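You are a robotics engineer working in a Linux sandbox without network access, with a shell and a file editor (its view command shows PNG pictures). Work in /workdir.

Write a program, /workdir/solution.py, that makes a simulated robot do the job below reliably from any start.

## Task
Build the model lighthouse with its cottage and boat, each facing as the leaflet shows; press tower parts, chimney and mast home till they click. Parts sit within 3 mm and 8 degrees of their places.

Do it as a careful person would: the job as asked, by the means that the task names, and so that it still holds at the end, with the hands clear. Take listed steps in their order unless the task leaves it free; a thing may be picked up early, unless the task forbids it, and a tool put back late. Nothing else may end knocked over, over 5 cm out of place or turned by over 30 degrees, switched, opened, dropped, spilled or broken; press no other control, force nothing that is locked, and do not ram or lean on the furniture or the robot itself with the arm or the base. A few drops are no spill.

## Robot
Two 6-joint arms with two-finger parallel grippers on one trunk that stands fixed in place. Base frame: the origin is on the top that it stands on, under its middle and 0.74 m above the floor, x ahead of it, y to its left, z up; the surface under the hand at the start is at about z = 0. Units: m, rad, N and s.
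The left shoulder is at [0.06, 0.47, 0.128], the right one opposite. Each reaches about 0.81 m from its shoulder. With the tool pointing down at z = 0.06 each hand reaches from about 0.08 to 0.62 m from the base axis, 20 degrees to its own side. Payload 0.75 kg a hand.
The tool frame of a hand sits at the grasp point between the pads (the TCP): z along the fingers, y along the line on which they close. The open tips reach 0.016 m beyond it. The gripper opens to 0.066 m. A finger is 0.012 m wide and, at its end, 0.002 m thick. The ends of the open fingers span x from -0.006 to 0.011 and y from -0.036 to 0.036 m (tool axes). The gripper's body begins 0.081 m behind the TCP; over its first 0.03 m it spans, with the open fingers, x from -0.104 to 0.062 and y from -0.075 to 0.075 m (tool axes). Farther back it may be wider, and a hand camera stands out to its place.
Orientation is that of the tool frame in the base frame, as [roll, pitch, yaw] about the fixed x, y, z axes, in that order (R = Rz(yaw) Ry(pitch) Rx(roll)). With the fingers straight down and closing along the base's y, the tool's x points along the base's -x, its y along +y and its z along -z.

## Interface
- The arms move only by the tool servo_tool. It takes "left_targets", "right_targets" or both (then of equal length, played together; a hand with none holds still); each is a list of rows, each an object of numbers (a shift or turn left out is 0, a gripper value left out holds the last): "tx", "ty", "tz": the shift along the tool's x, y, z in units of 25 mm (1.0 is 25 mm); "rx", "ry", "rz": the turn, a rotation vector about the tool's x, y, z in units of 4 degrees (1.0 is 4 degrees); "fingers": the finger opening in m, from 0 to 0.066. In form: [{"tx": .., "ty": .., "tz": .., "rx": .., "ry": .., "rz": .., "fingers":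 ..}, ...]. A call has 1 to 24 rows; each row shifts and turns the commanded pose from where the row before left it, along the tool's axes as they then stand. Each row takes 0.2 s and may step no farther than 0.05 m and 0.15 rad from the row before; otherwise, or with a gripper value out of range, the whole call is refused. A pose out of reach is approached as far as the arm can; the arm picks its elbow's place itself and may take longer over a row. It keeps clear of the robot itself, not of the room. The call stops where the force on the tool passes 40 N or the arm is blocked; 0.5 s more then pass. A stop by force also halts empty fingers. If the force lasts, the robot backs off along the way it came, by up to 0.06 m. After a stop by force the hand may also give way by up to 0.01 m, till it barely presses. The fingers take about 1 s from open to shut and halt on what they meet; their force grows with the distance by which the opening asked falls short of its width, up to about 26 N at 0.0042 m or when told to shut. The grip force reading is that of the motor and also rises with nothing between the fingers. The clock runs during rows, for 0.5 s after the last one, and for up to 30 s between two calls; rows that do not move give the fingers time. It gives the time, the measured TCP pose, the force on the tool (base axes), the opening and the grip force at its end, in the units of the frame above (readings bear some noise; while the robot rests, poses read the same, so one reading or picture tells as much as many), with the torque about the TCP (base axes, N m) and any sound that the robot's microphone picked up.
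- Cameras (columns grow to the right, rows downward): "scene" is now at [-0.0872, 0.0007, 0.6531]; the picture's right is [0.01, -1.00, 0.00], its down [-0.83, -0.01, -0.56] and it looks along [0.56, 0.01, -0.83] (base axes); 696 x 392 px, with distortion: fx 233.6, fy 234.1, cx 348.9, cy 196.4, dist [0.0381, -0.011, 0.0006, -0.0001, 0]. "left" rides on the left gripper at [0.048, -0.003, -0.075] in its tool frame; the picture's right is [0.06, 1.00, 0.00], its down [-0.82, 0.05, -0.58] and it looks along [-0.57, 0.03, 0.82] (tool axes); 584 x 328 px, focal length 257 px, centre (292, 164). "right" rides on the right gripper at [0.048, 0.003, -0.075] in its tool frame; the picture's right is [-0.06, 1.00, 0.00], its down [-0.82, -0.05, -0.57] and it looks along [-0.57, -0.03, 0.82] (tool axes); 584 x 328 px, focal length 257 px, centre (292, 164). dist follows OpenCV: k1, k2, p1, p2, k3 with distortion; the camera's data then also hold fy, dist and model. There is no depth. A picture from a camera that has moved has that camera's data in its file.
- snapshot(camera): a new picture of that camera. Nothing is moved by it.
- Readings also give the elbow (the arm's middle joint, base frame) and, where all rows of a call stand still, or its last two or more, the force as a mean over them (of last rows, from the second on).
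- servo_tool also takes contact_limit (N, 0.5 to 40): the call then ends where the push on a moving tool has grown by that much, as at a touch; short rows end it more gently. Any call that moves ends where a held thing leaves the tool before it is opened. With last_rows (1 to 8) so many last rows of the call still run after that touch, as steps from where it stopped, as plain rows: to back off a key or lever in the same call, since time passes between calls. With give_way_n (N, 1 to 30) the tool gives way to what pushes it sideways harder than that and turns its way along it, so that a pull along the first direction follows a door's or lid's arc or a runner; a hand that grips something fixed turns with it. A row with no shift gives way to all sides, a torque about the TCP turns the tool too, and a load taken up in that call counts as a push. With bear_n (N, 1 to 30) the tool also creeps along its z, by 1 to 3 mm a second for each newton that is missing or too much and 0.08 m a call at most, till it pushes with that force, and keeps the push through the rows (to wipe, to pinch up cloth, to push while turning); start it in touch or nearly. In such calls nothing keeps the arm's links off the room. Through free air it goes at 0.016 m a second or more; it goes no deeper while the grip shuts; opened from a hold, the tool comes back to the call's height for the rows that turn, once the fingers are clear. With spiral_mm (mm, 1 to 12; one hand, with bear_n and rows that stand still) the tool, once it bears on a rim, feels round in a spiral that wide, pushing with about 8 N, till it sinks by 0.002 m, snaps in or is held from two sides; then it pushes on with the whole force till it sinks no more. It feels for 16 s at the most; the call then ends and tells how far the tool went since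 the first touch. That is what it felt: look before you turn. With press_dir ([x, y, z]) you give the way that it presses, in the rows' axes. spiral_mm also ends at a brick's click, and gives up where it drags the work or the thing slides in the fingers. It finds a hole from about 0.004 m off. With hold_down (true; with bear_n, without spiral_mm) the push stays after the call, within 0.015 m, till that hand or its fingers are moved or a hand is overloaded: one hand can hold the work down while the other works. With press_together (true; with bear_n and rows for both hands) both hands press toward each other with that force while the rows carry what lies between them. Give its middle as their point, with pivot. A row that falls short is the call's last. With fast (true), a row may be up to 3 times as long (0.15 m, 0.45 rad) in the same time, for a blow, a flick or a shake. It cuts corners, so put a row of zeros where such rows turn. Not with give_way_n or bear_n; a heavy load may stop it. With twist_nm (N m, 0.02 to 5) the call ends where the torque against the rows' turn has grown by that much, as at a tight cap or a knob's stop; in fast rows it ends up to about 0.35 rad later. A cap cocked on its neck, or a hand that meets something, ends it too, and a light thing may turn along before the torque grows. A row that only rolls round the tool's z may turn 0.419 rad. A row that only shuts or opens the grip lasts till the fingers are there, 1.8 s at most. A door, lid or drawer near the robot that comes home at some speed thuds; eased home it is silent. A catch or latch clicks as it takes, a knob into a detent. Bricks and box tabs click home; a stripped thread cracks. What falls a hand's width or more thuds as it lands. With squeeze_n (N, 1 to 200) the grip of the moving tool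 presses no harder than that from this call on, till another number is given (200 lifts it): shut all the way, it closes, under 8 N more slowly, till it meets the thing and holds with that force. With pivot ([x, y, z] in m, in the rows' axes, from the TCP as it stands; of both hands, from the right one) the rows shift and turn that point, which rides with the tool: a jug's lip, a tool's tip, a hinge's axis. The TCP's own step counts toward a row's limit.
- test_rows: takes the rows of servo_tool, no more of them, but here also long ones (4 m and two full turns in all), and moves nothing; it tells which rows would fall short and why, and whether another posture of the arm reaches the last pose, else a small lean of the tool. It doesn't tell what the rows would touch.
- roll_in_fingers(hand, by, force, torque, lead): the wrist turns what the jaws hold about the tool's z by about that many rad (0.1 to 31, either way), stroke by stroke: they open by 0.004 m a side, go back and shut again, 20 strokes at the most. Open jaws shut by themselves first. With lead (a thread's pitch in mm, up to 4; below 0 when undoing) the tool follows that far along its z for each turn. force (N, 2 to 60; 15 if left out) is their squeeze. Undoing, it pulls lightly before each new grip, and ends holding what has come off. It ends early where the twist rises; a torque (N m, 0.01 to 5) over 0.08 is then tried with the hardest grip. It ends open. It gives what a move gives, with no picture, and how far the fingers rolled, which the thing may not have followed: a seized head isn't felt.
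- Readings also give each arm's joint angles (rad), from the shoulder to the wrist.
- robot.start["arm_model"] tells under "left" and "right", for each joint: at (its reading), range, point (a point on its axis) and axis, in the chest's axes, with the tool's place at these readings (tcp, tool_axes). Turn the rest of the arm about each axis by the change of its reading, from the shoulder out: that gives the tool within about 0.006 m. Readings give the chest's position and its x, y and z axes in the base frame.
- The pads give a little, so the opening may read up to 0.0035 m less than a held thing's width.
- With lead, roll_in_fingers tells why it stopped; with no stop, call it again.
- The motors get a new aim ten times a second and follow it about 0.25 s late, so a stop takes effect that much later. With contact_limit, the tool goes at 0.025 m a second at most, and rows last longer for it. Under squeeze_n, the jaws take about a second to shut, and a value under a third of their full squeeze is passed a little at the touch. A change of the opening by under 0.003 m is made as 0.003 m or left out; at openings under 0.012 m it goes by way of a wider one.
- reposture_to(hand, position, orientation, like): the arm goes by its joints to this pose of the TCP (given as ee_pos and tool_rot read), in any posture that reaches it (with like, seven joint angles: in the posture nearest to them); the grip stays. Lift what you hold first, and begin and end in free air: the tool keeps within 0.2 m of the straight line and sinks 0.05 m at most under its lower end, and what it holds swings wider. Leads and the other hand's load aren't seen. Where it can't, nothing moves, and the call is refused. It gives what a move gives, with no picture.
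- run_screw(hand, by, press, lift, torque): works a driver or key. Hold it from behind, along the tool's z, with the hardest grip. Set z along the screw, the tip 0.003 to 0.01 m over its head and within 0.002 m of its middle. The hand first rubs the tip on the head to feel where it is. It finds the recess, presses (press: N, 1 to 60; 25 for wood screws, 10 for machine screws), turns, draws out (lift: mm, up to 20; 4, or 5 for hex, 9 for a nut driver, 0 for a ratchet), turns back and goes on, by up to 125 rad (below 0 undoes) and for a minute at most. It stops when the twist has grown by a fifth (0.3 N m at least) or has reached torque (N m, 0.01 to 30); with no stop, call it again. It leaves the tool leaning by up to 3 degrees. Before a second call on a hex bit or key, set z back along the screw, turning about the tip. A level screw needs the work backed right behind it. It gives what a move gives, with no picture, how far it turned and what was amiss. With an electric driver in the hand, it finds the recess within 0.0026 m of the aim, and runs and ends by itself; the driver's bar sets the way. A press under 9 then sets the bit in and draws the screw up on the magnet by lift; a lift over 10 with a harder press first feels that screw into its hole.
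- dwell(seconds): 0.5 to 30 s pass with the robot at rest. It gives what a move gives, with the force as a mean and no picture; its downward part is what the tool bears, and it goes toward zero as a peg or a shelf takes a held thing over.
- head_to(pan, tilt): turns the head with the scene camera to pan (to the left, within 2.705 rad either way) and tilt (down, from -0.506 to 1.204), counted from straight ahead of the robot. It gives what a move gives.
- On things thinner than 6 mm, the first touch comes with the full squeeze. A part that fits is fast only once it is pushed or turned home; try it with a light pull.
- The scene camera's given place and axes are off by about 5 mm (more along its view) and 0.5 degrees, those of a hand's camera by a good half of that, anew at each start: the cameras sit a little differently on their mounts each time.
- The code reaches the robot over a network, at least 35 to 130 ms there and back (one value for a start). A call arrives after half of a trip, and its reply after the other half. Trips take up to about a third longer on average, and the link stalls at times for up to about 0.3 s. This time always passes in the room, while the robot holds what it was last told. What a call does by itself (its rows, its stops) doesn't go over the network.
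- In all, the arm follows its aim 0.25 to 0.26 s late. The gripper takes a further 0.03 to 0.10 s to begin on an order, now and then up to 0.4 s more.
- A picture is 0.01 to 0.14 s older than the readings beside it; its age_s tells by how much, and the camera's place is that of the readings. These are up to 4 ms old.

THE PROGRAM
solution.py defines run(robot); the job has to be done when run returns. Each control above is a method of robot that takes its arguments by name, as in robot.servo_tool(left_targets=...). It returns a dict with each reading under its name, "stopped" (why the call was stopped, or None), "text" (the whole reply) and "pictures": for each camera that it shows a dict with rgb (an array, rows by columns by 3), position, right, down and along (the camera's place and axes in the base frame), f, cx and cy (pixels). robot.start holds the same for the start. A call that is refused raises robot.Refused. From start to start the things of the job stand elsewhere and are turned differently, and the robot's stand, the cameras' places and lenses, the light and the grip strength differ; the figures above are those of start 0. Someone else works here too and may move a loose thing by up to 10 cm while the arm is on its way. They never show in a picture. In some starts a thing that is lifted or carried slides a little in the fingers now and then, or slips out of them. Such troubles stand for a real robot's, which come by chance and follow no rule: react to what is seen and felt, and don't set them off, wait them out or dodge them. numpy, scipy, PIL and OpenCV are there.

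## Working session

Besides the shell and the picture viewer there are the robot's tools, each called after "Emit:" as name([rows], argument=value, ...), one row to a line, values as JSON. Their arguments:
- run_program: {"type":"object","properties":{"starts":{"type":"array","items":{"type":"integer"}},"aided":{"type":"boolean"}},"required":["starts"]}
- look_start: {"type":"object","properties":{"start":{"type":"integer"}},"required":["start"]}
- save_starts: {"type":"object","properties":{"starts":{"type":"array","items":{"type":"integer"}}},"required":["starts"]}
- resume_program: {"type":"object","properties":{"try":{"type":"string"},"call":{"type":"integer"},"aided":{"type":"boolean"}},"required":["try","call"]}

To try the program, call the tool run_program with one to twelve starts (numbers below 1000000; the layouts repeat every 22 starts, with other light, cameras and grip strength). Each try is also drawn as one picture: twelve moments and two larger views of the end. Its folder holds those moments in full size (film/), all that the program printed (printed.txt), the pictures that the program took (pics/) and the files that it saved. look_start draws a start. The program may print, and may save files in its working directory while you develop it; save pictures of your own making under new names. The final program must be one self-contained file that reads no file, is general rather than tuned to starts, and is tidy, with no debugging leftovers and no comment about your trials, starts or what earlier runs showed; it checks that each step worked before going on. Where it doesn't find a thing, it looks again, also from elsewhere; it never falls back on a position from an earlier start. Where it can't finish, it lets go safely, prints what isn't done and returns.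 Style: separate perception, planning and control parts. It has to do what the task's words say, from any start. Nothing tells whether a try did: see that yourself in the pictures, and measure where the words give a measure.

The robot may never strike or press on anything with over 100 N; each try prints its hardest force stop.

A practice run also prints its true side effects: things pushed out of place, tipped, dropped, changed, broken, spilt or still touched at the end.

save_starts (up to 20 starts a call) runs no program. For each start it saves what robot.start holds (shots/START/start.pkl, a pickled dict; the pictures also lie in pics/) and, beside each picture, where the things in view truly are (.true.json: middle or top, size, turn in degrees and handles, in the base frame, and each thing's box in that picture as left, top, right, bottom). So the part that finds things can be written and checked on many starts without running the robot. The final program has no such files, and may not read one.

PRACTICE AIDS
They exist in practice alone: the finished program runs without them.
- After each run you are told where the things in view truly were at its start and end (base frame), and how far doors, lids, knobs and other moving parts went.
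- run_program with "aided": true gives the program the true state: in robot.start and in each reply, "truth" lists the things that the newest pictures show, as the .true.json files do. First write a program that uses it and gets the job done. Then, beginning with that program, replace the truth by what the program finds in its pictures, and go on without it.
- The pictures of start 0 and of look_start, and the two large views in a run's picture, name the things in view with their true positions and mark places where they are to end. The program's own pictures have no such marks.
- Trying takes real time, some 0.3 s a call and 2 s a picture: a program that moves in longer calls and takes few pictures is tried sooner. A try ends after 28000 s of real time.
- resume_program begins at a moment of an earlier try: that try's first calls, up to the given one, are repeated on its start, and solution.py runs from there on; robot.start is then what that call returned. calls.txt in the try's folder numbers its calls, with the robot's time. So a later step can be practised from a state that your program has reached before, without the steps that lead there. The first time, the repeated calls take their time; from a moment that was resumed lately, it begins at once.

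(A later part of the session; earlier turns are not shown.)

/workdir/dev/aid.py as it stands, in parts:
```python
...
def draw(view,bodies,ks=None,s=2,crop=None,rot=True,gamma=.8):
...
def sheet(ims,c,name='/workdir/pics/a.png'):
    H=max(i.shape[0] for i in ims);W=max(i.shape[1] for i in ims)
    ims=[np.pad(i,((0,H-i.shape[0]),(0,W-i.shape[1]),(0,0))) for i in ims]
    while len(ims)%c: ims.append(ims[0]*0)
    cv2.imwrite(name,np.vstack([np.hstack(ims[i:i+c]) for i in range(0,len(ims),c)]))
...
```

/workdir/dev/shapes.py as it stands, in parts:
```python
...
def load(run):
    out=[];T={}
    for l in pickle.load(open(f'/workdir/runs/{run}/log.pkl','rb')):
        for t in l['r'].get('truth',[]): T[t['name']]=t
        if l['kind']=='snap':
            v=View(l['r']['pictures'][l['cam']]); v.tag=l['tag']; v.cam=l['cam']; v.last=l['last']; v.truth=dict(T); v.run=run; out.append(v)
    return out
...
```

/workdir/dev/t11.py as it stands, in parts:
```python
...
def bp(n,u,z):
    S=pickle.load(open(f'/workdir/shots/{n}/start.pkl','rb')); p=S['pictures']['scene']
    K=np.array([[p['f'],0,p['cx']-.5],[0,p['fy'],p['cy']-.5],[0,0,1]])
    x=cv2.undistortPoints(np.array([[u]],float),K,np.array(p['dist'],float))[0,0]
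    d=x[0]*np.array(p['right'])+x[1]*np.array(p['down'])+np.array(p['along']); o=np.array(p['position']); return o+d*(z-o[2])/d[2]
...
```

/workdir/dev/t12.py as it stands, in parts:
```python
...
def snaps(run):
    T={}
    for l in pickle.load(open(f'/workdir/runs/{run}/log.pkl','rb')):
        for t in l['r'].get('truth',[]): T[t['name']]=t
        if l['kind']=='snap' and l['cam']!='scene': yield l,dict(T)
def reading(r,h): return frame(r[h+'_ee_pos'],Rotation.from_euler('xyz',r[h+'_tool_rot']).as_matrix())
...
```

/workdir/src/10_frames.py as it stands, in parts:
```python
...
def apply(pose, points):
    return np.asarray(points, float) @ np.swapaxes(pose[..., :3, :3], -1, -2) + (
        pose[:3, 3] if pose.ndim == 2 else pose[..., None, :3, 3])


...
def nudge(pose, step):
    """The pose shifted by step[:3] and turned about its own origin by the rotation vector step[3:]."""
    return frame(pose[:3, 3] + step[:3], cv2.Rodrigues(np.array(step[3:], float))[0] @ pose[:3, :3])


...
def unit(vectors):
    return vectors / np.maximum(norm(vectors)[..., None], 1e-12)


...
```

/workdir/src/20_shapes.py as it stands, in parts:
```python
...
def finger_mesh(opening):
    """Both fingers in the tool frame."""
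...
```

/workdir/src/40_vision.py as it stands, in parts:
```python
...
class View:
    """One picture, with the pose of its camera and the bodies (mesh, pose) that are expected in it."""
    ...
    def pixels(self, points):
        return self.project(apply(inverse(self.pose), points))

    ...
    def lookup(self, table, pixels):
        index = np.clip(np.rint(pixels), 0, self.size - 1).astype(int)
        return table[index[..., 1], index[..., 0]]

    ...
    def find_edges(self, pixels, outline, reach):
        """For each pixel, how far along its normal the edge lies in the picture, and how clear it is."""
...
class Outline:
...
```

```bash
cd /workdir && cat src/30_kin.py src/40_vision.py src/50_belief.py && cat dev/lib.py dev/aid.py build.py up.py
```

```text
# ======================================================================================
# Geometry: arms
# ======================================================================================

SIDES = ("left", "right")
SHOULDER = {"left": np.array([0.06, 0.47, 0.128]), "right": np.array([0.06, -0.47, 0.128])}
SENSE = {"left": -1, "right": 1}
UPPER_ARM, FOREARM, HAND = np.array([0.05955, 0, 0.3]), 0.3, 0.1997
LOWEST = np.array([-2.9, -1.7, 0.38, -2.85, 0.28, -2.85])
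HIGHEST = np.array([2.9, 1.15, 2.95, 2.85, 2.1, 2.85])
WIDE_OPEN = 0.066


def links(side, joints):
    """The frames of the upper arm, the forearm and the tool at these joint angles."""
    q = np.moveaxis(np.asarray(joints, float), -1, 0)
    sense = SENSE[side]
    upper = turn(2, sense * q[0]) @ turn(1, q[1])
    elbow = SHOULDER[side] + upper @ UPPER_ARM
    fore = upper @ turn(1, q[2]) @ turn(2, sense * q[3])
    hand = fore @ turn(1, q[4]) @ turn(2, sense * q[5])
    tcp = elbow + FOREARM * fore[..., 2] + HAND * hand[..., 2]
    return frame(SHOULDER[side], upper), frame(elbow, fore), frame(tcp, hand)


def forward(side, joints):
    return links(side, joints)[2]


def backward(side, tool):
    """The joint angles that put the tool there; NaN where it is out of reach."""
    wrist = tool[..., :3, 3] - HAND * tool[..., :3, 2] - SHOULDER[side]
    upper, crook = norm(UPPER_ARM), np.arctan2(UPPER_ARM[0], UPPER_ARM[2])
    cosine = (norm(wrist) ** 2 - upper ** 2 - FOREARM ** 2) / (2 * upper * FOREARM)
    bend = np.where(np.abs(cosine) < 1, np.arccos(np.clip(cosine, -1, 1)), np.nan)
    waist = np.arctan2(wrist[..., 1], wrist[..., 0])
    shoulder = (np.arctan2(norm(wrist[..., :2]), wrist[..., 2]) - crook
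                - np.arctan2(FOREARM * np.sin(bend), upper + FOREARM * np.cos(bend)))
    rest = turn(1, -shoulder - bend - crook) @ turn(2, -waist) @ tool[..., :3, :3]
    sense = SENSE[side]
    return np.stack([sense * waist, shoulder, bend + crook,
                     sense * np.arctan2(rest[..., 1, 2], rest[..., 0, 2]),
                     np.arccos(np.clip(rest[..., 2, 2], -1, 1)),
                     sense * np.arctan2(rest[..., 2, 1], -rest[..., 2, 0])], -1)


def within_range(joints):
    return ((joints > LOWEST) & (joints < HIGHEST)).all(-1)


def jacobian(side, joints):
    """How the tool shifts and turns with each joint."""
    upper, fore, tool = links(side, joints)
    sense, wrist = SENSE[side], tool[..., :3, 3] - HAND * tool[..., :3, 2]
    axes = np.stack(np.broadcast_arrays(sense * UP, upper[..., :3, 1], upper[..., :3, 1], sense * fore[..., :3, 2],
                                        fore[..., :3, 1], sense * tool[..., :3, 2]), -2)
    points = np.stack([upper[..., :3, 3]] * 2 + [fore[..., :3, 3]] + [wrist] * 3, -2)
    return np.swapaxes(np.concatenate([np.cross(axes, tool[..., None, :3, 3] - points), axes], -1), -1, -2)


def leaning(azimuth, lean):
    """The tool's rotation with the fingers leaning from straight down toward the azimuth.

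    With a positive lean the hand's camera is on the lower side.
    """
    return turn(2, azimuth) @ turn(1, np.pi - np.asarray(lean))
# ======================================================================================
# Perception: pictures
# ======================================================================================

class View:
    """One picture, with the pose of its camera and the bodies (mesh, pose) that are expected in it."""

    def __init__(self, picture):
        rgb = np.asarray(picture["rgb"])
        self.focal, self.centre = picture["f"], np.array([picture["cx"], picture["cy"]]) - 0.5
        if "dist" in picture:
            lens = np.array([[self.focal, 0, self.centre[0]], [0, picture["fy"], self.centre[1]], [0, 0, 1]])
            ideal = lens.copy()
            ideal[1, 1] = self.focal
            rgb = cv2.undistort(rgb, lens, np.array(picture["dist"], float), None, ideal)
        self.image = cv2.GaussianBlur(rgb.astype("f4"), (0, 0), 0.6)
        self.size = np.array(rgb.shape[1::-1])
        axes = np.c_[picture["right"], picture["down"], picture["along"]]
        self.pose = frame(picture["position"], Rotation.from_matrix(axes).as_matrix())
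        self.usable = np.pad(np.ones(self.size[::-1] - 6, bool), 3)
        self.maps = {}

    def project(self, seen):
        """Pixels of points in the camera's frame."""
        return seen[..., :2] / np.maximum(seen[..., 2:], 1e-4) * self.focal + self.centre

    def pixels(self, points):
        return self.project(apply(inverse(self.pose), points))

    def rays(self, pixels):
        return np.concatenate([(pixels - self.centre) / self.focal, np.ones_like(pixels[..., :1])], -1)

    def lookup(self, table, pixels):
        index = np.clip(np.rint(pixels), 0, self.size - 1).astype(int)
        return table[index[..., 1], index[..., 0]]

    def colours(self, pixels):
        pixels = pixels.astype("f4")
        return cv2.remap(self.image, pixels[..., 0], pixels[..., 1], cv2.INTER_LINEAR, borderMode=cv2.BORDER_REPLICATE)

    def slopes(self):
        """For each of eight directions, how clear an edge runs across it at each pixel (0 to 1)."""
        if "slopes" not in self.maps:
            smooth = cv2.GaussianBlur(self.image, (0, 0), 0.8)
            across, down = (cv2.Sobel(smooth, -1, *order) / 8 for order in ((1, 0), (0, 1)))
            sizes = np.array([contrast(across * np.float32(np.cos(a)) + down * np.float32(np.sin(a)), smooth)
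                              for a in np.arange(8) * np.pi / 8])
            clear = np.tanh(sizes / 0.07) * (sizes / (sizes.max(0) + 1e-6)) ** 3 * self.usable
            self.maps["slopes"] = np.moveaxis(clear, 0, -1).astype("f4")
        return self.maps["slopes"]

    def cast(self, bodies, pixels):
        """Depth, index of the body and material that each pixel shows."""
        rays, to_camera = self.rays(pixels), inverse(self.pose)
        depth, which, paint = np.full(len(rays), 9.0), np.full(len(rays), -1), np.zeros(len(rays), int)
        for index, (mesh, pose) in enumerate(bodies):
            corners, chosen = apply(to_camera @ pose, mesh.corners), np.arange(len(rays))
            if corners[:, 2].min() > 0.005:
                box = self.project(corners)
                chosen = np.flatnonzero(((pixels >= box.min(0)) & (pixels <= box.max(0))).all(1))
            if not len(chosen) or corners[:, 2].max() < 0.005:
                continue
            facing = np.flatnonzero((mesh.normals @ (to_camera @ pose)[:3, :3].T * corners[mesh.faces[:, 0]]).sum(1) < 0)
            if not len(facing):
                continue
            triangles = corners[mesh.faces[facing].T]
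            walls = np.cross(triangles, np.roll(triangles, -1, 0))
            sides = rays[chosen] @ np.swapaxes(walls, 1, 2)
            volume = (walls[0] * triangles[2]).sum(1)
            hits = np.where(sides.max(0) <= 0, volume / np.minimum(sides.sum(0), -1e-20), 9.0)
            first, nearest = hits.argmin(1), hits.min(1)
            nearer = nearest < depth[chosen]
            hit = chosen[nearer]
            depth[hit], which[hit], paint[hit] = nearest[nearer], index, mesh.paint[facing[first[nearer]]]
        return depth, which, paint

    def outline(self, bodies, most=160):
        """Points on the visible edges of the first body, or None."""
        mesh, pose = bodies[0]
        relative = inverse(self.pose) @ pose
        corners = apply(relative, mesh.corners)
        facing = ((mesh.normals @ relative[:3, :3].T * corners[mesh.faces[:, 0]]).sum(1) < 0)[mesh.sides]
        shown = np.flatnonzero(((facing[:, 0] != facing[:, 1]) | (mesh.crease & facing[:, 0]))
                               & (corners[mesh.edges][..., 2].max(1) > 0.02))
        if not len(shown):
            return None
        start, end = corners[mesh.edges[shown].T]
        lengths = norm(np.cross(unit(start), unit(end))) * self.focal
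        total = np.r_[0, np.cumsum(lengths)]
        gap = np.clip(total[-1] / most / 1.5, 1.5, 9)
        marks = np.arange(gap / 2, total[-1], gap)
        edge = np.searchsorted(total, marks) - 1
        points = start[edge] + (end - start)[edge] * ((marks - total[edge]) / lengths[edge])[:, None]
        inside = (points[:, 2] > 0.02) & self.lookup(self.usable, self.project(points))
        points, edge = points[inside], edge[inside]
        pixels = self.project(points)
        normals = unit(self.project(points + unit(end - start)[edge] * 1e-4) - pixels)[:, ::-1] * (-1, 1)
        depth, which, paint = (found.reshape(3, -1) for found in self.cast(
            bodies, np.vstack([pixels, pixels - 1.2 * normals, pixels + 1.2 * normals])))
        distinct = (paint[1] != paint[2]) | (np.abs(depth[1] - depth[2]) > 0.006) | facing[shown[edge]].all(1)
        keep = (depth[0] > points[:, 2] - 0.0008) & (which[1:] == 0).any(0) & distinct
        if keep.sum() < 8:
            return None
        off = np.abs(depth[1:] - points[:, 2])
        flip = (which[1] != 0) | ((which[2] == 0) & (off[1] < off[0]))
        return Outline(apply(inverse(relative), points[keep]), np.where(flip[:, None], -normals, normals)[keep],
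                       np.where(flip, paint[2], paint[1])[keep], np.where(flip, paint[1], paint[2])[keep],
                       gap * keep.sum() / total[-1], gap)

    def find_edges(self, pixels, outline, reach):
        """For each pixel, how far along its normal the edge lies in the picture, and how clear it is."""
        steps = np.arange(-reach - 1, reach + 1.01, 0.5)
        line = pixels[:, None] + outline.normals[:, None] * steps[:, None]
        along = outline.normals[:, None, ::-1] * (1, -1)
        colours = (self.colours(line) + self.colours(line + along) + self.colours(line - along)) / 3
        strength = contrast(colours[:, 2:] - colours[:, :-2], colours[:, 1:-1])
        peak = ((strength[:, 1:-1] >= strength[:, :-2]) & (strength[:, 1:-1] > strength[:, 2:])
                & self.lookup(self.usable, line[:, 2:-2]))
        steps = steps[2:-2]
        merit = peak * np.tanh(strength[:, 1:-1] / 0.25) * np.exp(-0.5 * (steps / (0.7 * reach)) ** 2)
        best, rows = merit.argmax(1), np.arange(len(pixels))
        before, top, after = (strength[rows, best + k] for k in range(3))
        offsets = steps[best] + 0.25 * (before - after) / np.minimum(before - 2 * top + after, -1e-6)
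        weights = (merit.max(1) > 0) * np.clip((top - 0.03) / 0.1, 0, 1)
        return np.where(weights > 0, offsets, 0), weights

    def sensitivity(self, pose, points, normals):
        """How far the pixels of a body's points move along their normals when its pose is nudged."""
        arms = points @ pose[:3, :3].T
        seen = apply(inverse(self.pose), arms + pose[:3, 3])
        push = np.c_[normals, -(normals * seen[:, :2]).sum(1) / seen[:, 2]] * self.focal / seen[:, 2:]
        push = push @ self.pose[:3, :3].T
        return np.c_[push, np.cross(arms, push)]


def contrast(change, colour):
    """The size of a change of colour relative to the brightness; a change of hue counts more than one of shade."""
    shade = (change * unit(colour + 12)).sum(-1) ** 2
    return np.sqrt(0.5 * shade + 4 * np.maximum((change ** 2).sum(-1) - shade, 0)) / (colour.mean(-1) + 30)


@dataclass
class Outline:
    points: np.ndarray      # in the body's frame
    normals: np.ndarray     # in the picture, outward
    inner: np.ndarray       # materials on both sides
    outer: np.ndarray
    share: float            # how much of the body's edges is in sight
    gap: float              # pixels from point to point


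@dataclass
class Fit:
    pose: np.ndarray
    information: np.ndarray
    quality: float
    outline: Outline


def refine(view, bodies, expected, prior, reaches=(5, 3.5, 2.5, 2)):
    """Fits the first body to the edges near it; prior is the covariance of its pose about the expected one."""
    (mesh, pose), others = bodies[0], list(bodies[1:])
    stiffness = np.linalg.inv(prior)
    outline = None
    for stage, reach in enumerate(reaches):
        if stage % 2 == 0:
            outline = view.outline([(mesh, pose)] + others)
            if outline is None:
                return None
        pixels = view.pixels(apply(pose, outline.points))
        offsets, clear = view.find_edges(pixels, outline, reach)
        goals = (pixels * outline.normals).sum(1) + offsets
        for _ in range(3):
            misses = goals - (view.pixels(apply(pose, outline.points)) * outline.normals).sum(1)
            matrix = view.sensitivity(pose, outline.points, outline.normals)
            weights = clear / (1 + (misses / (0.3 * reach)) ** 2) * min(outline.gap / 3, 1.5)
            information = matrix.T @ (matrix * weights[:, None])
            pose = nudge(pose, np.linalg.solve(information + stiffness,
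                                               matrix.T @ (weights * misses) + stiffness @ difference(expected, pose)))
    return Fit(pose, information, float(np.mean(clear * np.exp(-0.5 * (misses / 0.9) ** 2))), outline)


def slide(view, pose, outline, prior, span):
    """Slides the outline over the picture; gives the best score and the pose that goes with it."""
    pick = np.linspace(0, len(outline.points) - 1, min(len(outline.points), 70)).astype(int)
    points, normals = outline.points[pick], outline.normals[pick]
    pixels = view.pixels(apply(pose, points))
    matrices = [view.sensitivity(pose, points, np.tile(axis, (len(points), 1))) for axis in np.eye(2)]
    mean = np.array([matrix.mean(0) for matrix in matrices])
    blur = mean @ prior @ mean.T + np.eye(2)
    marks = np.arange(-span, span + 1, 2 if span > 12 else 1)
    shifts = np.stack(np.meshgrid(marks, marks), -1).reshape(-1, 2)
    distance = (shifts @ np.linalg.inv(blur) * shifts).sum(1)
    shifts, distance = shifts[distance < 16], distance[distance < 16]
    index = np.clip(np.rint(pixels).astype(int) + shifts[:, None], 0, view.size - 1)
    direction = np.rint(np.arctan2(normals[:, 1], normals[:, 0]) * 8 / np.pi).astype(int) % 8
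    scores = view.slopes()[index[..., 1], index[..., 0], direction].mean(1) - 0.004 * distance
    best, matrix = scores.argmax(), np.vstack(matrices)
    step = np.linalg.solve(matrix.T @ matrix + np.linalg.inv(prior), matrix.T @ np.repeat(shifts[best], len(points)))
    return scores[best], nudge(pose, step)


def register(view, bodies, prior, outline):
    """Fits the first body, searching as widely as the prior asks."""
    mesh, expected = bodies[0]
    matrix = view.sensitivity(expected, outline.points, outline.normals)
    doubt = np.sqrt(np.percentile((matrix @ prior * matrix).sum(1), 90))
    if doubt < 1.8:
        return refine(view, bodies, expected, prior)
    moves = np.vstack([view.sensitivity(expected, outline.points, np.tile(axis, (len(matrix), 1)))
                       for axis in np.eye(2)]).reshape(2, -1, 6)
    root = np.linalg.cholesky(prior)
    _, sizes, modes = np.linalg.svd((moves - moves.mean(1, keepdims=True)).reshape(-1, 6) @ root, full_matrices=False)
    counts = np.minimum(np.rint(sizes[:2] / np.sqrt(len(matrix)) / 1.5), 4).astype(int)
    trials = []
    for a in np.linspace(-2, 2, 2 * counts[0] + 1) * (counts[0] > 0):
        for b in np.linspace(-2, 2, 2 * counts[1] + 1) * (counts[1] > 0):
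            if a * a + b * b < 6:
                pose = nudge(expected, root @ (a * modes[0] + b * modes[1]))
                trials.append(slide(view, pose, outline, prior, int(min(3.5 * doubt + 2, 70))))
    trials.sort(key=lambda trial: -trial[0])
    fits = [refine(view, [(mesh, pose)] + list(bodies[1:]), expected, prior) for _, pose in trials[:3]]
    return max(filter(None, fits), key=lambda fit: fit.quality, default=None)
# ======================================================================================
# Perception: the joint estimate of arms, cameras and things
# ======================================================================================

class Belief:
    """A Kalman filter over small corrections to everything that is only roughly known."""

    def __init__(self):
        self.covariance = np.zeros((0, 0))
        self.owners = []

    def enrol(self, owner, covariance):
        """Gives an owner its slots in the state."""
        start = len(self.covariance)
        self.covariance = np.pad(self.covariance, (0, len(covariance)))
        self.owners.append(owner)
        owner.slots = slice(start, start + len(covariance))
        self.reset(owner.slots, covariance)

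    def reset(self, slots, covariance):
        self.covariance[slots] = self.covariance[:, slots] = 0
        self.covariance[slots, slots] = covariance

    def locate(self, node):
        """The pose of a node in the base frame, and how it depends on the state."""
        pose, own = node.local()
        matrix = np.zeros((6, len(self.covariance)))
        matrix[:, node.slots] = own
        if node.parent is None:
            return pose, matrix
        above, inherited = self.locate(node.parent)
        axes = above[:3, :3]
        return above @ pose, lever(axes @ pose[:3, 3]) @ inherited + np.kron(np.eye(2), axes) @ matrix

    def relative(self, node, other):
        """The pose of a node, and how its place relative to another depends on the state."""
        pose, matrix = self.locate(node)
        if other is not None:
            base, base_matrix = self.locate(other)
            matrix = matrix - lever(pose[:3, 3] - base[:3, 3]) @ base_matrix
        return pose, matrix

    def doubt(self, node, other=None):
        matrix = self.relative(node, other)[1]
        return matrix @ self.covariance @ matrix.T

    def absorb(self, matrix, prior, step, information):
        """Takes in a fit that moved a relative pose with this prior by step."""
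        gain = np.linalg.solve(prior, matrix @ self.covariance).T
        shrink = prior - np.linalg.inv(np.linalg.inv(prior) + information)
        self.covariance = self.covariance - gain @ shrink @ gain.T
        self.covariance = (self.covariance + self.covariance.T) / 2
        change = gain @ step
        for owner in self.owners:
            owner.correct(change[owner.slots])

    def attach(self, node, parent, noise):
        """Hangs a node on another parent where it stands, adding noise given in the base frame."""
        pose, matrix = self.relative(node, parent)
        above = np.eye(4) if parent is None else self.locate(parent)[0]
        back = np.kron(np.eye(2), above[:3, :3].T)
        change = np.eye(len(self.covariance))
        change[node.slots] = back @ matrix
        self.covariance = change @ self.covariance @ change.T
        self.covariance[node.slots, node.slots] += back @ noise @ back.T
        node.parent, node.pose = parent, inverse(above) @ pose


class Node:
    """A rigid frame with a pose in its parent's frame, or in the base frame."""

    def __init__(self, belief, pose, covariance, parent=None):
        self.pose, self.parent = pose, parent
        belief.enrol(self, covariance)

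    def local(self):
        return self.pose, np.eye(6)

    def correct(self, change):
        self.pose = nudge(self.pose, change)

    def placed(self):
        return self.local()[0] if self.parent is None else self.parent.placed() @ self.pose


class Thing(Node):
    def __init__(self, belief, kind, pose, covariance, parent=None):
        super().__init__(belief, pose, covariance, parent)
        self.kind, self.lost = kind, False


class Tool(Node):
    """Where an arm's tool truly is: its readings corrected by joint offsets, a shifted and tilted base,
    and a small local error that fades as the arm moves on."""

    PRIOR = np.diag(np.r_[np.array([1.5, 1.2, 1.5, 4.5, 3, 3]) * DEG, [7 * MM] * 3, [0.5 * DEG] * 2] ** 2)
    LOCAL = spread(0.6 * MM, 0.15 * DEG)

    def __init__(self, belief, side, joints):
        self.belief, self.side, self.joints, self.parent = belief, side, joints, None
        self.errors = np.zeros(17)
        belief.enrol(self, np.pad(self.PRIOR, (0, 6)) + np.pad(self.LOCAL, (11, 0)))

    def correct(self, change):
        self.errors = self.errors + change

    def base(self):
        return nudge(frame(SHOULDER[self.side]), np.r_[self.errors[6:11], 0]) @ frame(-SHOULDER[self.side])

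    def links_at(self, joints):
        base = self.base()
        upper, fore, tool = (base @ link for link in links(self.side, joints + self.errors[:6]))
        return upper, fore, frame(tool[..., :3, 3] + self.errors[11:14], cv2.Rodrigues(self.errors[14:])[0] @ tool[..., :3, :3])

    def at(self, joints):
        return self.links_at(joints)[2]

    def joints_for(self, pose):
        """The joint readings at which the tool truly has this pose."""
        pose = frame(pose[..., :3, 3] - self.errors[11:14], cv2.Rodrigues(-self.errors[14:])[0] @ pose[..., :3, :3])
        return backward(self.side, inverse(self.base()) @ pose) - self.errors[:6]

    def local(self):
        pose = self.at(self.joints)
        return pose, np.c_[jacobian(self.side, self.joints + self.errors[:6]),
                           lever(pose[:3, 3] - SHOULDER[self.side])[:, :5], np.eye(6)]

    def note(self, joints):
        """Takes a new reading."""
        kept = np.exp(-norm((joints - self.joints) * (1, 1, 1, 0.4, 0.6, 0.3)) / 0.4)
        slots, covariance = slice(self.slots.stop - 6, self.slots.stop), self.belief.covariance
        self.joints = joints
        self.errors[11:] *= kept
        covariance[slots] *= kept
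        covariance[:, slots] *= kept
        covariance[slots, slots] += (1 - kept ** 2) * self.LOCAL
"""loads src/*.py for offline work"""
import sys,glob,pickle,json,time,os
for _f in sorted(glob.glob('/workdir/src/*.py')): exec(compile(open(_f).read(),_f,'exec'))
exec(compile(open('/workdir/dev/aid.py').read(),'/workdir/dev/aid.py','exec'))
np.set_printoptions(suppress=True, precision=3, linewidth=190)
TRUE={'model island':'island','tower foot':'foot','wide red tower ring':'wide red ring','wide white tower ring':'wide white ring','narrow red tower ring':'narrow red ring','narrow white tower ring':'narrow white ring',
 'tower gallery':'gallery','model beacon':'beacon','lantern glass':'glass','lantern dome':'dome','model cottage':'cottage','cottage roof':'roof','model chimney':'chimney','model fishing boat':'boat','wheelhouse':'wheelhouse','model mast':'mast',
 'first lighthouse tray':'right tray','second lighthouse tray':'left tray','lighthouse leaflet':'leaflet'}
def true_pose(t):
    c=np.array(t['centre'])
    if t['tilt']>45:
        R=turn(2,t['yaw']*DEG)@turn(0,np.pi/2); return frame(c-R[:,2]*t['size'][2]/2,R)
    return frame([c[0],c[1],t['foot_top_z'][0]],turn(2,t['yaw']*DEG))
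def draw(view,bodies,ks=None,s=2,crop=None,rot=True,gamma=.8):
    im=cv2.resize((255*(view.image[...,::-1]/255)**gamma).clip(0,255).astype('u1'),None,fx=s,fy=s,interpolation=cv2.INTER_CUBIC)
    for k in (range(len(bodies)) if ks is None else ks):
        o=view.outline([bodies[k]]+bodies[:k]+bodies[k+1:],250)
        if o is None: continue
        for p in (view.pixels(apply(bodies[k][1],o.points))+.5)*s-.5: cv2.circle(im,(int(round(p[0]*4)),int(round(p[1]*4))),3,(0,255,0),-1,cv2.LINE_AA,2)
    if crop is not None:
        x0,y0,w,h=crop; x0=int(np.clip(x0,0,view.size[0]-w)); y0=int(np.clip(y0,0,view.size[1]-h)); im=im[int(y0*s):int(y0*s)+int(h*s),int(x0*s):int(x0*s)+int(w*s)]
    return np.ascontiguousarray(im[::-1,::-1] if rot else im)
def sheet(ims,c,name='/workdir/pics/a.png'):
    H=max(i.shape[0] for i in ims);W=max(i.shape[1] for i in ims)
    ims=[np.pad(i,((0,H-i.shape[0]),(0,W-i.shape[1]),(0,0))) for i in ims]
    while len(ims)%c: ims.append(ims[0]*0)
    cv2.imwrite(name,np.vstack([np.hstack(ims[i:i+c]) for i in range(0,len(ims),c)]))
def label(im,text):
    for k,t in enumerate(text.split('\n')): cv2.putText(im,t,(4,16+16*k),0,.5,(0,0,0),3,cv2.LINE_AA); cv2.putText(im,t,(4,16+16*k),0,.5,(0,255,255),1,cv2.LINE_AA)
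    return im
def six(d): return '[%s | %s]'%(' '.join('%.1f'%v for v in d[:3]/MM),' '.join('%.1f'%v for v in d[3:]/DEG))
"""python3 build.py [extra.py ...]  -> solution.py (src/*.py + extras)"""
import sys,glob
def source(extra=()):
    parts=[open(f).read().strip('\n') for f in sorted(glob.glob('/workdir/src/*.py'))+list(extra)]
    return '\n\n\n'.join(parts)+'\n'
if __name__=='__main__':
    open('/workdir/solution.py','w').write(source(sys.argv[1:]))
import cv2,sys,numpy as np
# usage: up.py scale cols [r] files...
a=sys.argv[1:]; s=float(a[0]); c=int(a[1]); a=a[2:]; rot=False
if a[0]=='r': rot=True; a=a[1:]
ims=[]
for f in a:
    crop=None
    if ':' in f: f,crop=f.split(':'); crop=[int(x) for x in crop.split(',')]
    im=cv2.imread(f)
    if crop: im=im[crop[1]:crop[3],crop[0]:crop[2]]
    if rot: im=im[::-1,::-1]
    ims.append(cv2.resize(im,None,fx=s,fy=s,interpolation=cv2.INTER_CUBIC if s>1 else cv2.INTER_AREA))
H=max(i.shape[0] for i in ims);W=max(i.shape[1] for i in ims)
ims=[np.pad(i,((0,H-i.shape[0]),(0,W-i.shape[1]),(0,0))) for i in ims]
while len(ims)%c: ims.append(ims[0]*0)
cv2.imwrite('/workdir/pics/a.png',np.vstack([np.hstack(ims[i:i+c]) for i in range(0,len(ims),c)]))
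```

```bash
cd /workdir && cat dev/ex.py dev/t12.py && ls runs runs/* | head -120 && python3 - <<'E'
import json
t=json.load(open('shots/0/pics/000_scene.true.json')) if __import__('os').path.exists('shots/0/pics/000_scene.true.json') else None
print(json.dumps(t)[:3000])
E
ls shots/0 shots/0/pics
```

```text
"""exploration helpers"""
import numpy as np, os, sys, time, pickle
from scipy.spatial.transform import Rotation as Rot
np.set_printoptions(suppress=True, precision=4, linewidth=160)
def rx(a): c,s=np.cos(a),np.sin(a); return np.array([[1,0,0],[0,c,-s],[0,s,c]])
def ry(a): c,s=np.cos(a),np.sin(a); return np.array([[c,0,s],[0,1,0],[-s,0,c]])
def rz(a): c,s=np.cos(a),np.sin(a); return np.array([[c,-s,0],[s,c,0],[0,0,1]])
D=np.radians
L1=np.hypot(.05955,.3); OFF=np.arctan2(.05955,.3); L2=.3; L3=.1997
SH={'left':np.array([.06,.47,.128]),'right':np.array([.06,-.47,.128])}
SG={'left':-1,'right':1}
LO=np.array([-3.054,-1.815,.035,-3.054,-1.8326,-3.054]); HI=np.array([3.054,1.2217,3.1067,3.054,2.199,3.054])
def fk(h,q,full=False):
    s=SG[h]; R=rz(s*q[0])@ry(q[1]); e=SH[h]+R@np.array([.05955,0,.3]); R=R@ry(q[2]); w=e+R[:,2]*L2
    R=R@rz(s*q[3])@ry(q[4])@rz(s*q[5]); p=w+R[:,2]*L3
    return (p,R,e,w) if full else (p,R)
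def ik(h,p,R):
    s=SG[h]; w=p-R[:,2]*L3-SH[h]; a=np.arctan2(w[1],w[0]); r=np.hypot(w[0],w[1]); d=np.linalg.norm(w)
    c=(d*d-L1*L1-L2*L2)/(2*L1*L2)
    if c>1: return None
    b=np.arccos(c); q1=np.arctan2(r,w[2])-np.arctan2(L2*np.sin(b),L1+L2*np.cos(b))-OFF; q2=b+OFF
    M=(rz(a)@ry(q1+q2)).T@R
    return np.array([s*a,q1,q2,s*np.arctan2(M[1,2],M[0,2]),np.arccos(np.clip(M[2,2],-1,1)),s*np.arctan2(M[2,1],-M[2,0])])
def pose(r,h): return np.array(r[h+'_ee_pos']), Rot.from_euler('xyz', r[h+'_tool_rot']).as_matrix()
def joints(r,h): return np.delete(np.array(r[h+'_joint angles']),2)
def tool(yaw,lean=0.,roll=0.):
    """lean>0: fingers point outward along heading yaw"""
    return rz(D(yaw))@ry(-D(lean))@np.diag([-1.,1,-1])@rz(D(roll))
def look(h,target,yaw,lean,dist,roll=0.):
    R=tool(yaw,lean,roll); cam=np.array([.048,0,-.075]); al=np.array([-.57,0,.82])
    al=np.array([-.35,0,.937])
    return np.array(target)-R@(cam+al*dist),R
LOG=[]
def save(): pickle.dump(LOG,open('log.pkl','wb'))
class Arm:
    def __init__(s,robot,h):
        s.robot,s.h=robot,h; s.p,s.R=pose(robot.start,h); s.last=robot.start; s.quiet=False
    def row(s,p,R):
        t=s.R.T@(p-s.p)/.025; w=np.degrees(Rot.from_matrix(s.R.T@R).as_rotvec())/4; s.p,s.R=p,R
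        return {k:float(v) for k,v in zip(('tx','ty','tz','rx','ry','rz'),np.r_[t,w])}
    def send(s,rows,**kw):
        for i in range(0,len(rows),24):
            r=s.robot.servo_tool(**{s.h+'_targets':rows[i:i+24]},**kw); s.last=r
            LOG.append(dict(kind='move',hand=s.h,cmd=(s.p,s.R),r=r))
            if r['stopped']: break
        q,Q=pose(r,s.h)
        if not s.quiet or r['stopped']:
            print(s.h[0],np.round(s.p,3),'err',np.round((q-s.p)*1000,1),np.round(np.degrees(Rot.from_matrix(Q@s.R.T).as_rotvec()),1),r['stopped'] or '',np.round(joints(r,s.h),2),r[s.h+'_contact_force'],r[s.h+'_opening'])
        return r
    def line(s,p,R=None,step=.03,turn=.12,hold=0,**kw):
        p=np.array(p,float); R=s.R if R is None else R
        p0,R0=s.p,s.R; rv=Rot.from_matrix(R0.T@R).as_rotvec()
        n=int(max(1,np.ceil(np.linalg.norm(p-p0)/step),np.ceil(np.linalg.norm(rv)/turn)))
        return s.send([s.row(p0+(p-p0)*(i+1)/n,R0@Rot.from_rotvec(rv*(i+1)/n).as_matrix()) for i in range(n)]+[{}]*hold,**kw)
    def go(s,p,R,lift=0.0):
        q0=ik(s.h,s.p,s.R); q1=ik(s.h,np.array(p,float),R)
        if q1 is None or (q1<LO).any() or (q1>HI).any(): print('unreachable',s.h,p,q1); return None
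        n=1
        while True:
            P=[fk(s.h,q0+(q1-q0)*i/n) for i in range(n+1)]
            if all(np.linalg.norm(a[0]-b[0])<.035 and Rot.from_matrix(a[1].T@b[1]).magnitude()<.14 for a,b in zip(P,P[1:])): break
            n+=1
        return s.send([s.row(*x) for x in P[1:]])
    def grip(s,w,**kw): return s.send([{'fingers':float(w)},{}],**kw)
    def snap(s,tag='',cam=None):
        r=s.robot.snapshot(camera=cam or s.h); LOG.append(dict(kind='snap',hand=s.h,cam=cam or s.h,tag=tag,r=r,last=s.last)); return r
def leaf_clear(h,q,top=((0.21,-0.33,.266),(0.18,0.11,.266)),bot=((0.29,-0.325,0),(0.26,0.115,0))):
    p,R,e,w=fk(h,q,True); t=np.linspace(0,1,12)[:,None]
    pts=np.vstack([SH[h]+(e-SH[h])*t,e+(w-e)*t,w+(p-w)*t,p+R@np.array([-.09,0,-.11]),p+R@np.array([0,.06,-.1]),p+R@np.array([0,-.06,-.1])])
    a=np.array(top[0])+(np.array(top[1])-top[0])*np.linspace(0,1,30)[:,None]; b=np.array(bot[0])+(np.array(bot[1])-bot[0])*np.linspace(0,1,30)[:,None]
    S=np.vstack([a+(b-a)*u for u in np.linspace(0,1,15)])
    return np.linalg.norm(pts[:,None]-S[None],axis=2).min()
def lowest(p,R): return min((p+R@np.array(v))[2] for v in [(-.104,.02,-.11),(-.104,-.02,-.11),(.062,0,-.08),(0,.075,-.09),(0,-.075,-.09),(0,.036,.016),(0,-.036,.016),(0,0,-.17)])
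from lib import *
def snaps(run):
    T={}
    for l in pickle.load(open(f'/workdir/runs/{run}/log.pkl','rb')):
        for t in l['r'].get('truth',[]): T[t['name']]=t
        if l['kind']=='snap' and l['cam']!='scene': yield l,dict(T)
def reading(r,h): return frame(r[h+'_ee_pos'],Rotation.from_euler('xyz',r[h+'_tool_rot']).as_matrix())
if __name__=='__main__':
  ims=[]
  for l,T in snaps('006_start0'):
    if l['tag']!='fingers' or l['cam']!='right': continue
    v=View(l['r']['pictures'][l['cam']]); W=reading(l['last'],l['cam']); B=[(finger_mesh(l['last'][l['cam']+'_opening']),W)]
    t=time.time(); o=v.outline(B); f=register(v,B,spread(3*MM,.3*DEG),o); print(time.time()-t,f.quality,six(difference(inverse(W)@f.pose,np.eye(4))))
    ims.append(draw(v,[(B[0][0],f.pose)],s=1.6,gamma=.55))
  sheet([ims[i] for i in(0,1,3,4)],2)
runs:
002_start1
004_start0
005_start0
006_start0
007_start0
008_start0
009_start0
010_start0

runs/002_start1:
pics

runs/004_start0:
calls.txt
film
film.png
pics
printed.txt
solution.py

runs/005_start0:
calls.txt
film
film.png
log.pkl
pics
printed.txt
solution.py

runs/006_start0:
calls.txt
film
film.png
log.pkl
pics
printed.txt
solution.py

runs/007_start0:
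calls.txt
film
film.png
log.pkl
pics
printed.txt
solution.py

runs/008_start0:
calls.txt
film
film.png
log.pkl
pics
printed.txt
solution.py

runs/009_start0:
calls.txt
film
film.png
log.pkl
pics
printed.txt
solution.py

runs/010_start0:
calls.txt
film
film.png
log.pkl
pics
printed.txt
solution.py
{"time_s": 0.0, "things": [{"name": "model island", "centre": [0.52, -0.01, 0.02], "size": [0.24, 0.15, 0.04], "yaw": 90.0, "tilt": 0, "foot_top_z": [0.0, 0.04], "box": [324, 141, 392, 173]}, {"name": "model beacon", "centre": [0.637, -0.3, 0.02], "size": [0.015, 0.015, 0.026], "yaw": 91.0, "tilt": 0, "foot_top_z": [0.007, 0.033]}, {"name": "model cottage", "centre": [0.396, 0.059, 0.018], "size": [0.052, 0.034, 0.035], "yaw": -36.0, "tilt": 0, "foot_top_z": [0.0, 0.035], "box": [329, 173, 347, 192]}, {"name": "cottage roof", "centre": [0.422, 0.295, 0.023], "size": [0.056, 0.04, 0.038], "yaw": -12.0, "tilt": 0, "foot_top_z": [0.004, 0.042], "box": [262, 166, 280, 184]}, {"name": "model fishing boat", "centre": [0.528, 0.366, 0.018], "size": [0.072, 0.028, 0.027], "yaw": -128.0, "tilt": 0, "foot_top_z": [0.004, 0.031], "box": [248, 146, 264, 160]}, {"name": "wheelhouse", "centre": [0.603, 0.241, 0.014], "size": [0.02, 0.02, 0.02], "yaw": -98.0, "tilt": 0, "foot_top_z": [0.004, 0.024], "box": [289, 136, 296, 143]}, {"name": "tower foot", "centre": [0.441, -0.23, 0.028], "size": [0.057, 0.057, 0.048], "yaw": 76.0, "tilt": 0, "foot_top_z": [0.004, 0.052], "box": [412, 161, 431, 180]}, {"name": "wide red tower ring", "centre": [0.538, -0.384, 0.026], "size": [0.053, 0.053, 0.044], "yaw": 91.0, "tilt": 0, "foot_top_z": [0.004, 0.048], "box": [450, 144, 468, 158]}, {"name": "wide white tower ring", "centre": [0.631, -0.223, 0.026], "size": [0.048, 0.048, 0.044], "yaw": 91.0, "tilt": 0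, "foot_top_z": [0.004, 0.048], "box": [405, 125, 418, 141]}, {"name": "narrow red tower ring", "centre": [0.532, -0.299, 0.026], "size": [0.043, 0.043, 0.044], "yaw": 91.0, "tilt": 0, "foot_top_z": [0.004, 0.048], "box": [428, 144, 443, 159]}, {"name": "narrow white tower ring", "centre": [0.638, -0.378, 0.026], "size": [0.038, 0.038, 0.044], "yaw": 91.0, "tilt": 0, "foot_top_z": [0.004, 0.048], "box": [445, 124, 454, 138]}, {"name": "tower gallery", "centre": [0.438, -0.385, 0.015], "size": [0.054, 0.054, 0.022], "yaw": 91.0, "tilt": 0, "foot_top_z": [0.004, 0.026], "box": [457, 164, 475, 178]}, {"name": "lantern glass", "centre": [0.437, -0.305, 0.023], "size": [0.031, 0.031, 0.038], "yaw": 91.0, "tilt": 0, "foot_top_z": [0.004, 0.042], "box": [437, 164, 450, 177]}, {"name": "lantern dome", "centre": [0.536, -0.219, 0.024], "size": [0.038, 0.038, 0.04], "yaw": 91.0, "tilt": 0, "foot_top_z": [0.004, 0.044], "box": [408, 145, 419, 156]}, {"name": "model chimney", "centre": [0.684, 0.086, 0.007], "size": [0.013, 0.013, 0.016], "yaw": -141.0, "tilt": 90, "foot_top_z": [0.0, 0.013]}, {"name": "model mast", "centre": [0.627, 0.204, 0.036], "size": [0.012, 0.012, 0.064], "yaw": 89.0, "tilt": 0, "foot_top_z": [0.004, 0.068]}]}
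shots/0:
pics
start.pkl

shots/0/pics:
000_left.json
000_left.png
000_left.true.json
000_right.json
000_right.png
000_right.true.json
000_scene.json
000_scene.png
000_scene.true.json
```

View /workdir/start0/pics/000_scene.png

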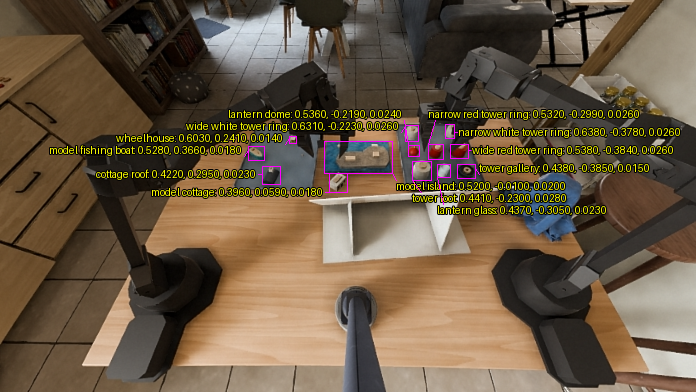

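```bash
cd /workdir && python3 - <<'E'
import sys; sys.path.insert(0,'dev')
from t12 import *
ims=[]
for l,T in snaps('006_start0'):
    if l['tag']!='fingers' or l['cam']!='right': continue
    v=View(l['r']['pictures'][l['cam']]); W=reading(l['last'],l['cam']); print(l['last'][l['cam']+'_opening'])
    ims.append(draw(v,[(finger_mesh(l['last'][l['cam']+'_opening']),W)],s=1.5,gamma=.5))
print(len(ims))
sheet([ims[i] for i in(0,2,3,5) if i<len(ims)],2)
E
```

```text
0.045
0.03
0.012
0.0
0.066
5
```

View /workdir/pics/a.png

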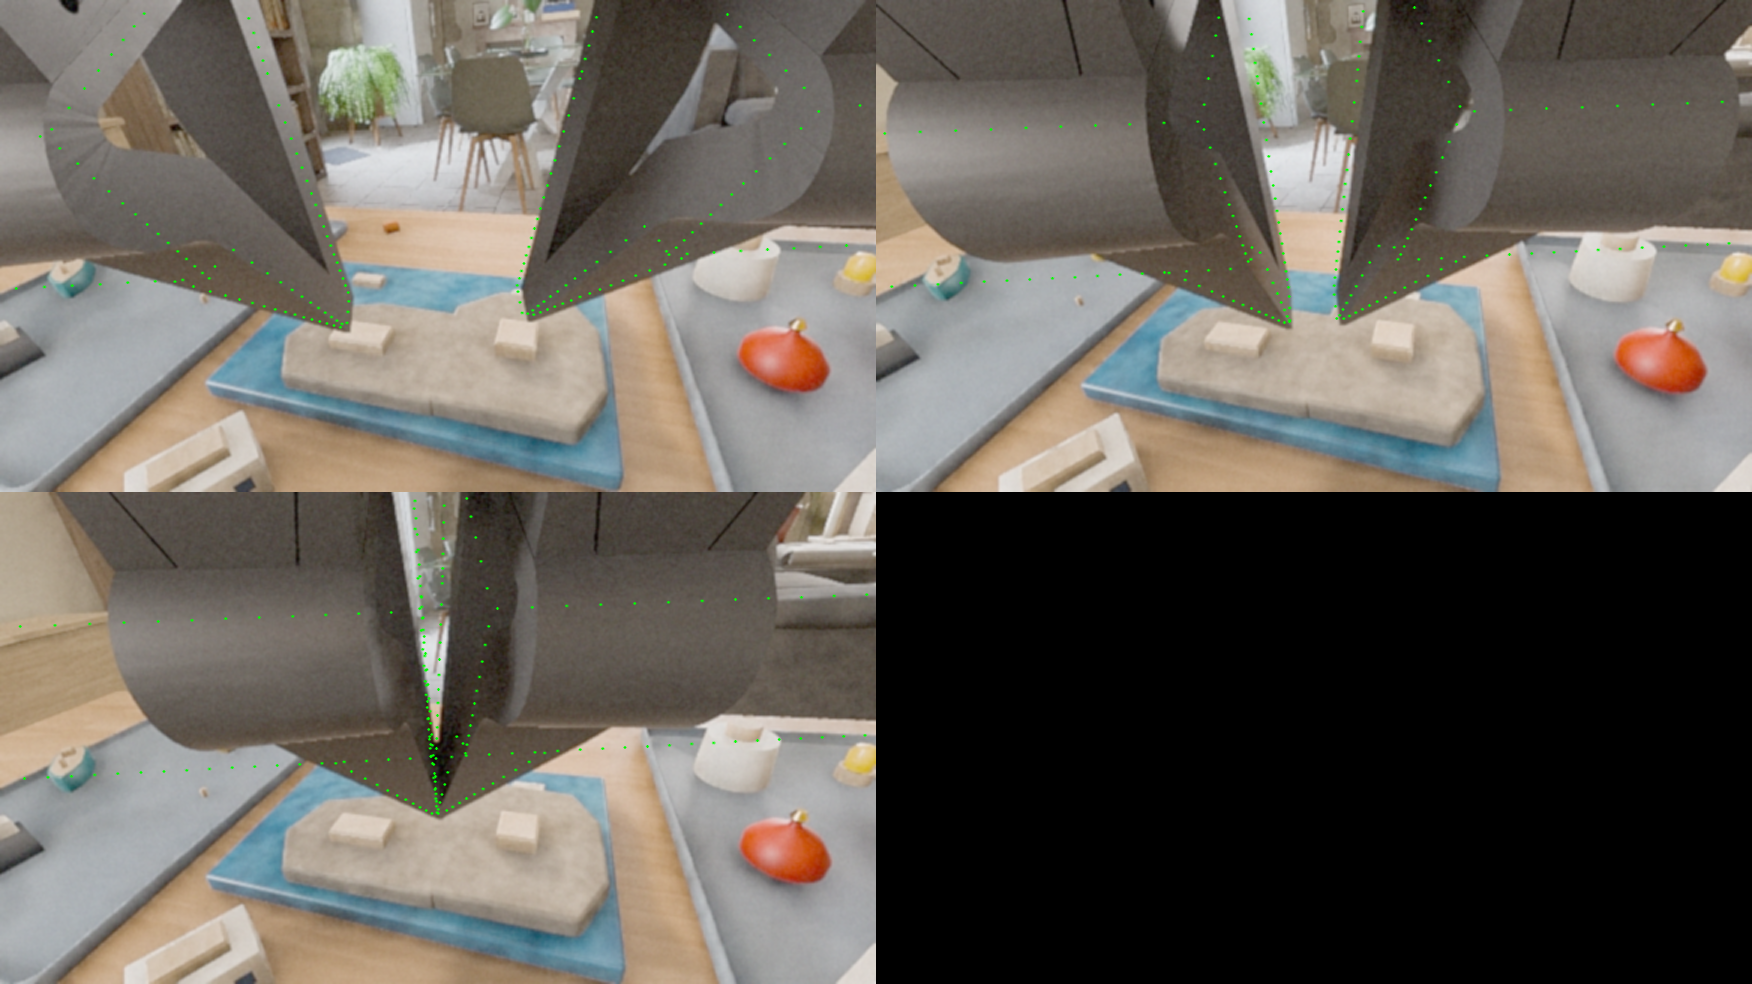

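```bash
cd /workdir && cat > dev/t13.py <<'E'
from t12 import *
from scipy.optimize import least_squares
# silhouette lines of the fingers: far-inner edge, near-outer edge, tip edges
pics=[]
for n in range(22):
    s=pickle.load(open(f'/workdir/shots/{n}/start.pkl','rb'))
    for h in SIDES:
        if h in s['pictures']: pics.append(((n,h),View(s['pictures'][h]),reading(s,h),s[h+'_opening']))
for l,T in snaps('006_start0'):
    if l['tag']=='fingers' and l['last'][l['cam']+'_opening']>.01: pics.append(((0,l['cam']),View(l['r']['pictures'][l['cam']]),reading(l['last'],l['cam']),l['last'][l['cam']+'_opening']))
keys=sorted({p[0] for p in pics}); print(len(pics),len(keys))
def lines(d,op):
    fx0,ny0,nx0,oy0,fx1,iy1,nx1,oy1,z0=d
    out=[]
    for s in(1,-1):
        y=op/2/MM
        P=lambda x,yy,z:np.array([x,s*(y+yy),z])*MM
        out+=[(P(fx0,ny0,z0),P(fx1,iy1,-40),.04,.97),(P(nx0,oy0,z0),P(nx1,oy1,-40),.04,.62),(P(nx0,ny0,z0),P(fx0,ny0,z0),.2,.8)]
    return out
d0=np.array([-2,0,7,1.2,-8.5,1.8,21,19,16.]); d=d0.copy(); M={k:np.zeros(6) for k in keys}
def proj(v,W,m,P): return v.pixels(apply(W@nudge(np.eye(4),m),P))
for it,reach in enumerate((9,7,5,3,2,2)):
    obs=[]
    for k,v,W,op in pics:
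        O=[]
        for j,(a,b,t0,t1) in enumerate(lines(d,op)):
            t=np.linspace(t0,t1,4 if j%3==2 else 24)[:,None]; px=proj(v,W,M[k],a+(b-a)*t); n=unit(px[-1]-px[0])[::-1]*(-1,1)
            o=Outline(None,np.tile(n,(len(px),1)),0,0,0,0); off,w=v.find_edges(px,o,reach); w=w*v.lookup(v.usable,px)
            O.append((px+off[:,None]*n,w))
        obs.append(O)
    def res(x):
        r=[(x[:9]-d0)/3]
        for i,k in enumerate(keys): r.append(x[9+6*i:15+6*i]/np.r_[[1.6]*3,[.25]*3]*3)
        for (k,v,W,op),O in zip(pics,obs):
            m=x[9+6*keys.index(k):][:6]*np.r_[[MM]*3,[DEG]*3]
            for (a,b,_,_),(px,w) in zip(lines(x[:9],op),O):
                A,B=proj(v,W,m,np.array([a,b])); n=unit(B-A)[::-1]*(-1,1); e=(px-A)@n
                r.append(w*e/np.sqrt(1+(e/(.3*reach))**2))
        return np.concatenate(r)
    x=np.r_[d,np.concatenate([M[k]/np.r_[[MM]*3,[DEG]*3] for k in keys])]
    from scipy.sparse import lil_matrix
    S=lil_matrix((len(res(x)),len(x))); S[:,:9]=1; r=9
    for i in range(len(keys)): S[r:r+6,9+6*i:15+6*i]=1; r+=6
    for k,*_ in pics: i=keys.index(k); S[r:r+104,9+6*i:15+6*i]=1; r+=104
    f=least_squares(res,x,jac_sparsity=S,max_nfev=8); d=f.x[:9]
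    for i,k in enumerate(keys): M[k]=f.x[9+6*i:15+6*i]*np.r_[[MM]*3,[DEG]*3]
    print(reach,d,np.sqrt(np.mean(f.fun**2)),np.std([M[k] for k in keys],0)/np.r_[[MM]*3,[DEG]*3])
print(six(M[0,'left']),six(M[0,'right']))
ims=[]
for k,v,W,op in pics[2:6]:
    im=draw(v,[],s=1.5,gamma=.5,rot=False)
    for a,b,t0,t1 in lines(d,op):
        for p in proj(v,W,M[k],a+(b-a)*np.linspace(t0,t1,20)[:,None]): cv2.circle(im,tuple(int(round(c)) for c in (p+.5)*1.5-.5),1,(0,255,0),-1)
    ims.append(im[::-1,::-1])
sheet(ims,2)
E
cd dev && time python3 t13.py
```

```text
52 44
9 [ -0.85    0.317   8.12    1.331 -18.      4.572  19.909  23.035  13.738] 1.3422607637679438 [0.92  1.033 2.03  0.065 0.035 0.152]
7 [ -1.163   0.35    8.486   1.267 -19.395   5.08   20.242  21.769  13.54 ] 0.9374008938979667 [1.077 1.148 2.053 0.059 0.031 0.115]
5 [ -1.379   0.36    8.67    0.389 -19.42    4.968  19.954  22.787  14.015] 0.7063325694899728 [1.085 1.174 1.763 0.048 0.024 0.087]
3 [ -1.235   0.177   8.899  -0.081 -18.076   4.215  20.004  22.634  13.683] 0.5010482894158227 [1.025 1.141 1.232 0.036 0.017 0.061]
2 [ -0.749  -0.201   9.176  -0.204 -16.97    3.58   20.222  22.022  13.032] 0.3860052463319664 [0.953 1.053 0.593 0.022 0.011 0.036]
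2 [ -0.711  -0.239   9.153  -0.023 -16.498   3.314  20.353  21.617  13.015] 0.3635163441472413 [0.96  1.035 0.574 0.021 0.012 0.034]
[-1.6 0.4 0.0 | 0.0 -0.0 -0.0] [0.2 -1.0 1.2 | -0.0 0.0 -0.0]
real	0m16.779s
user	0m16.139s
sys	0m0.299s
```

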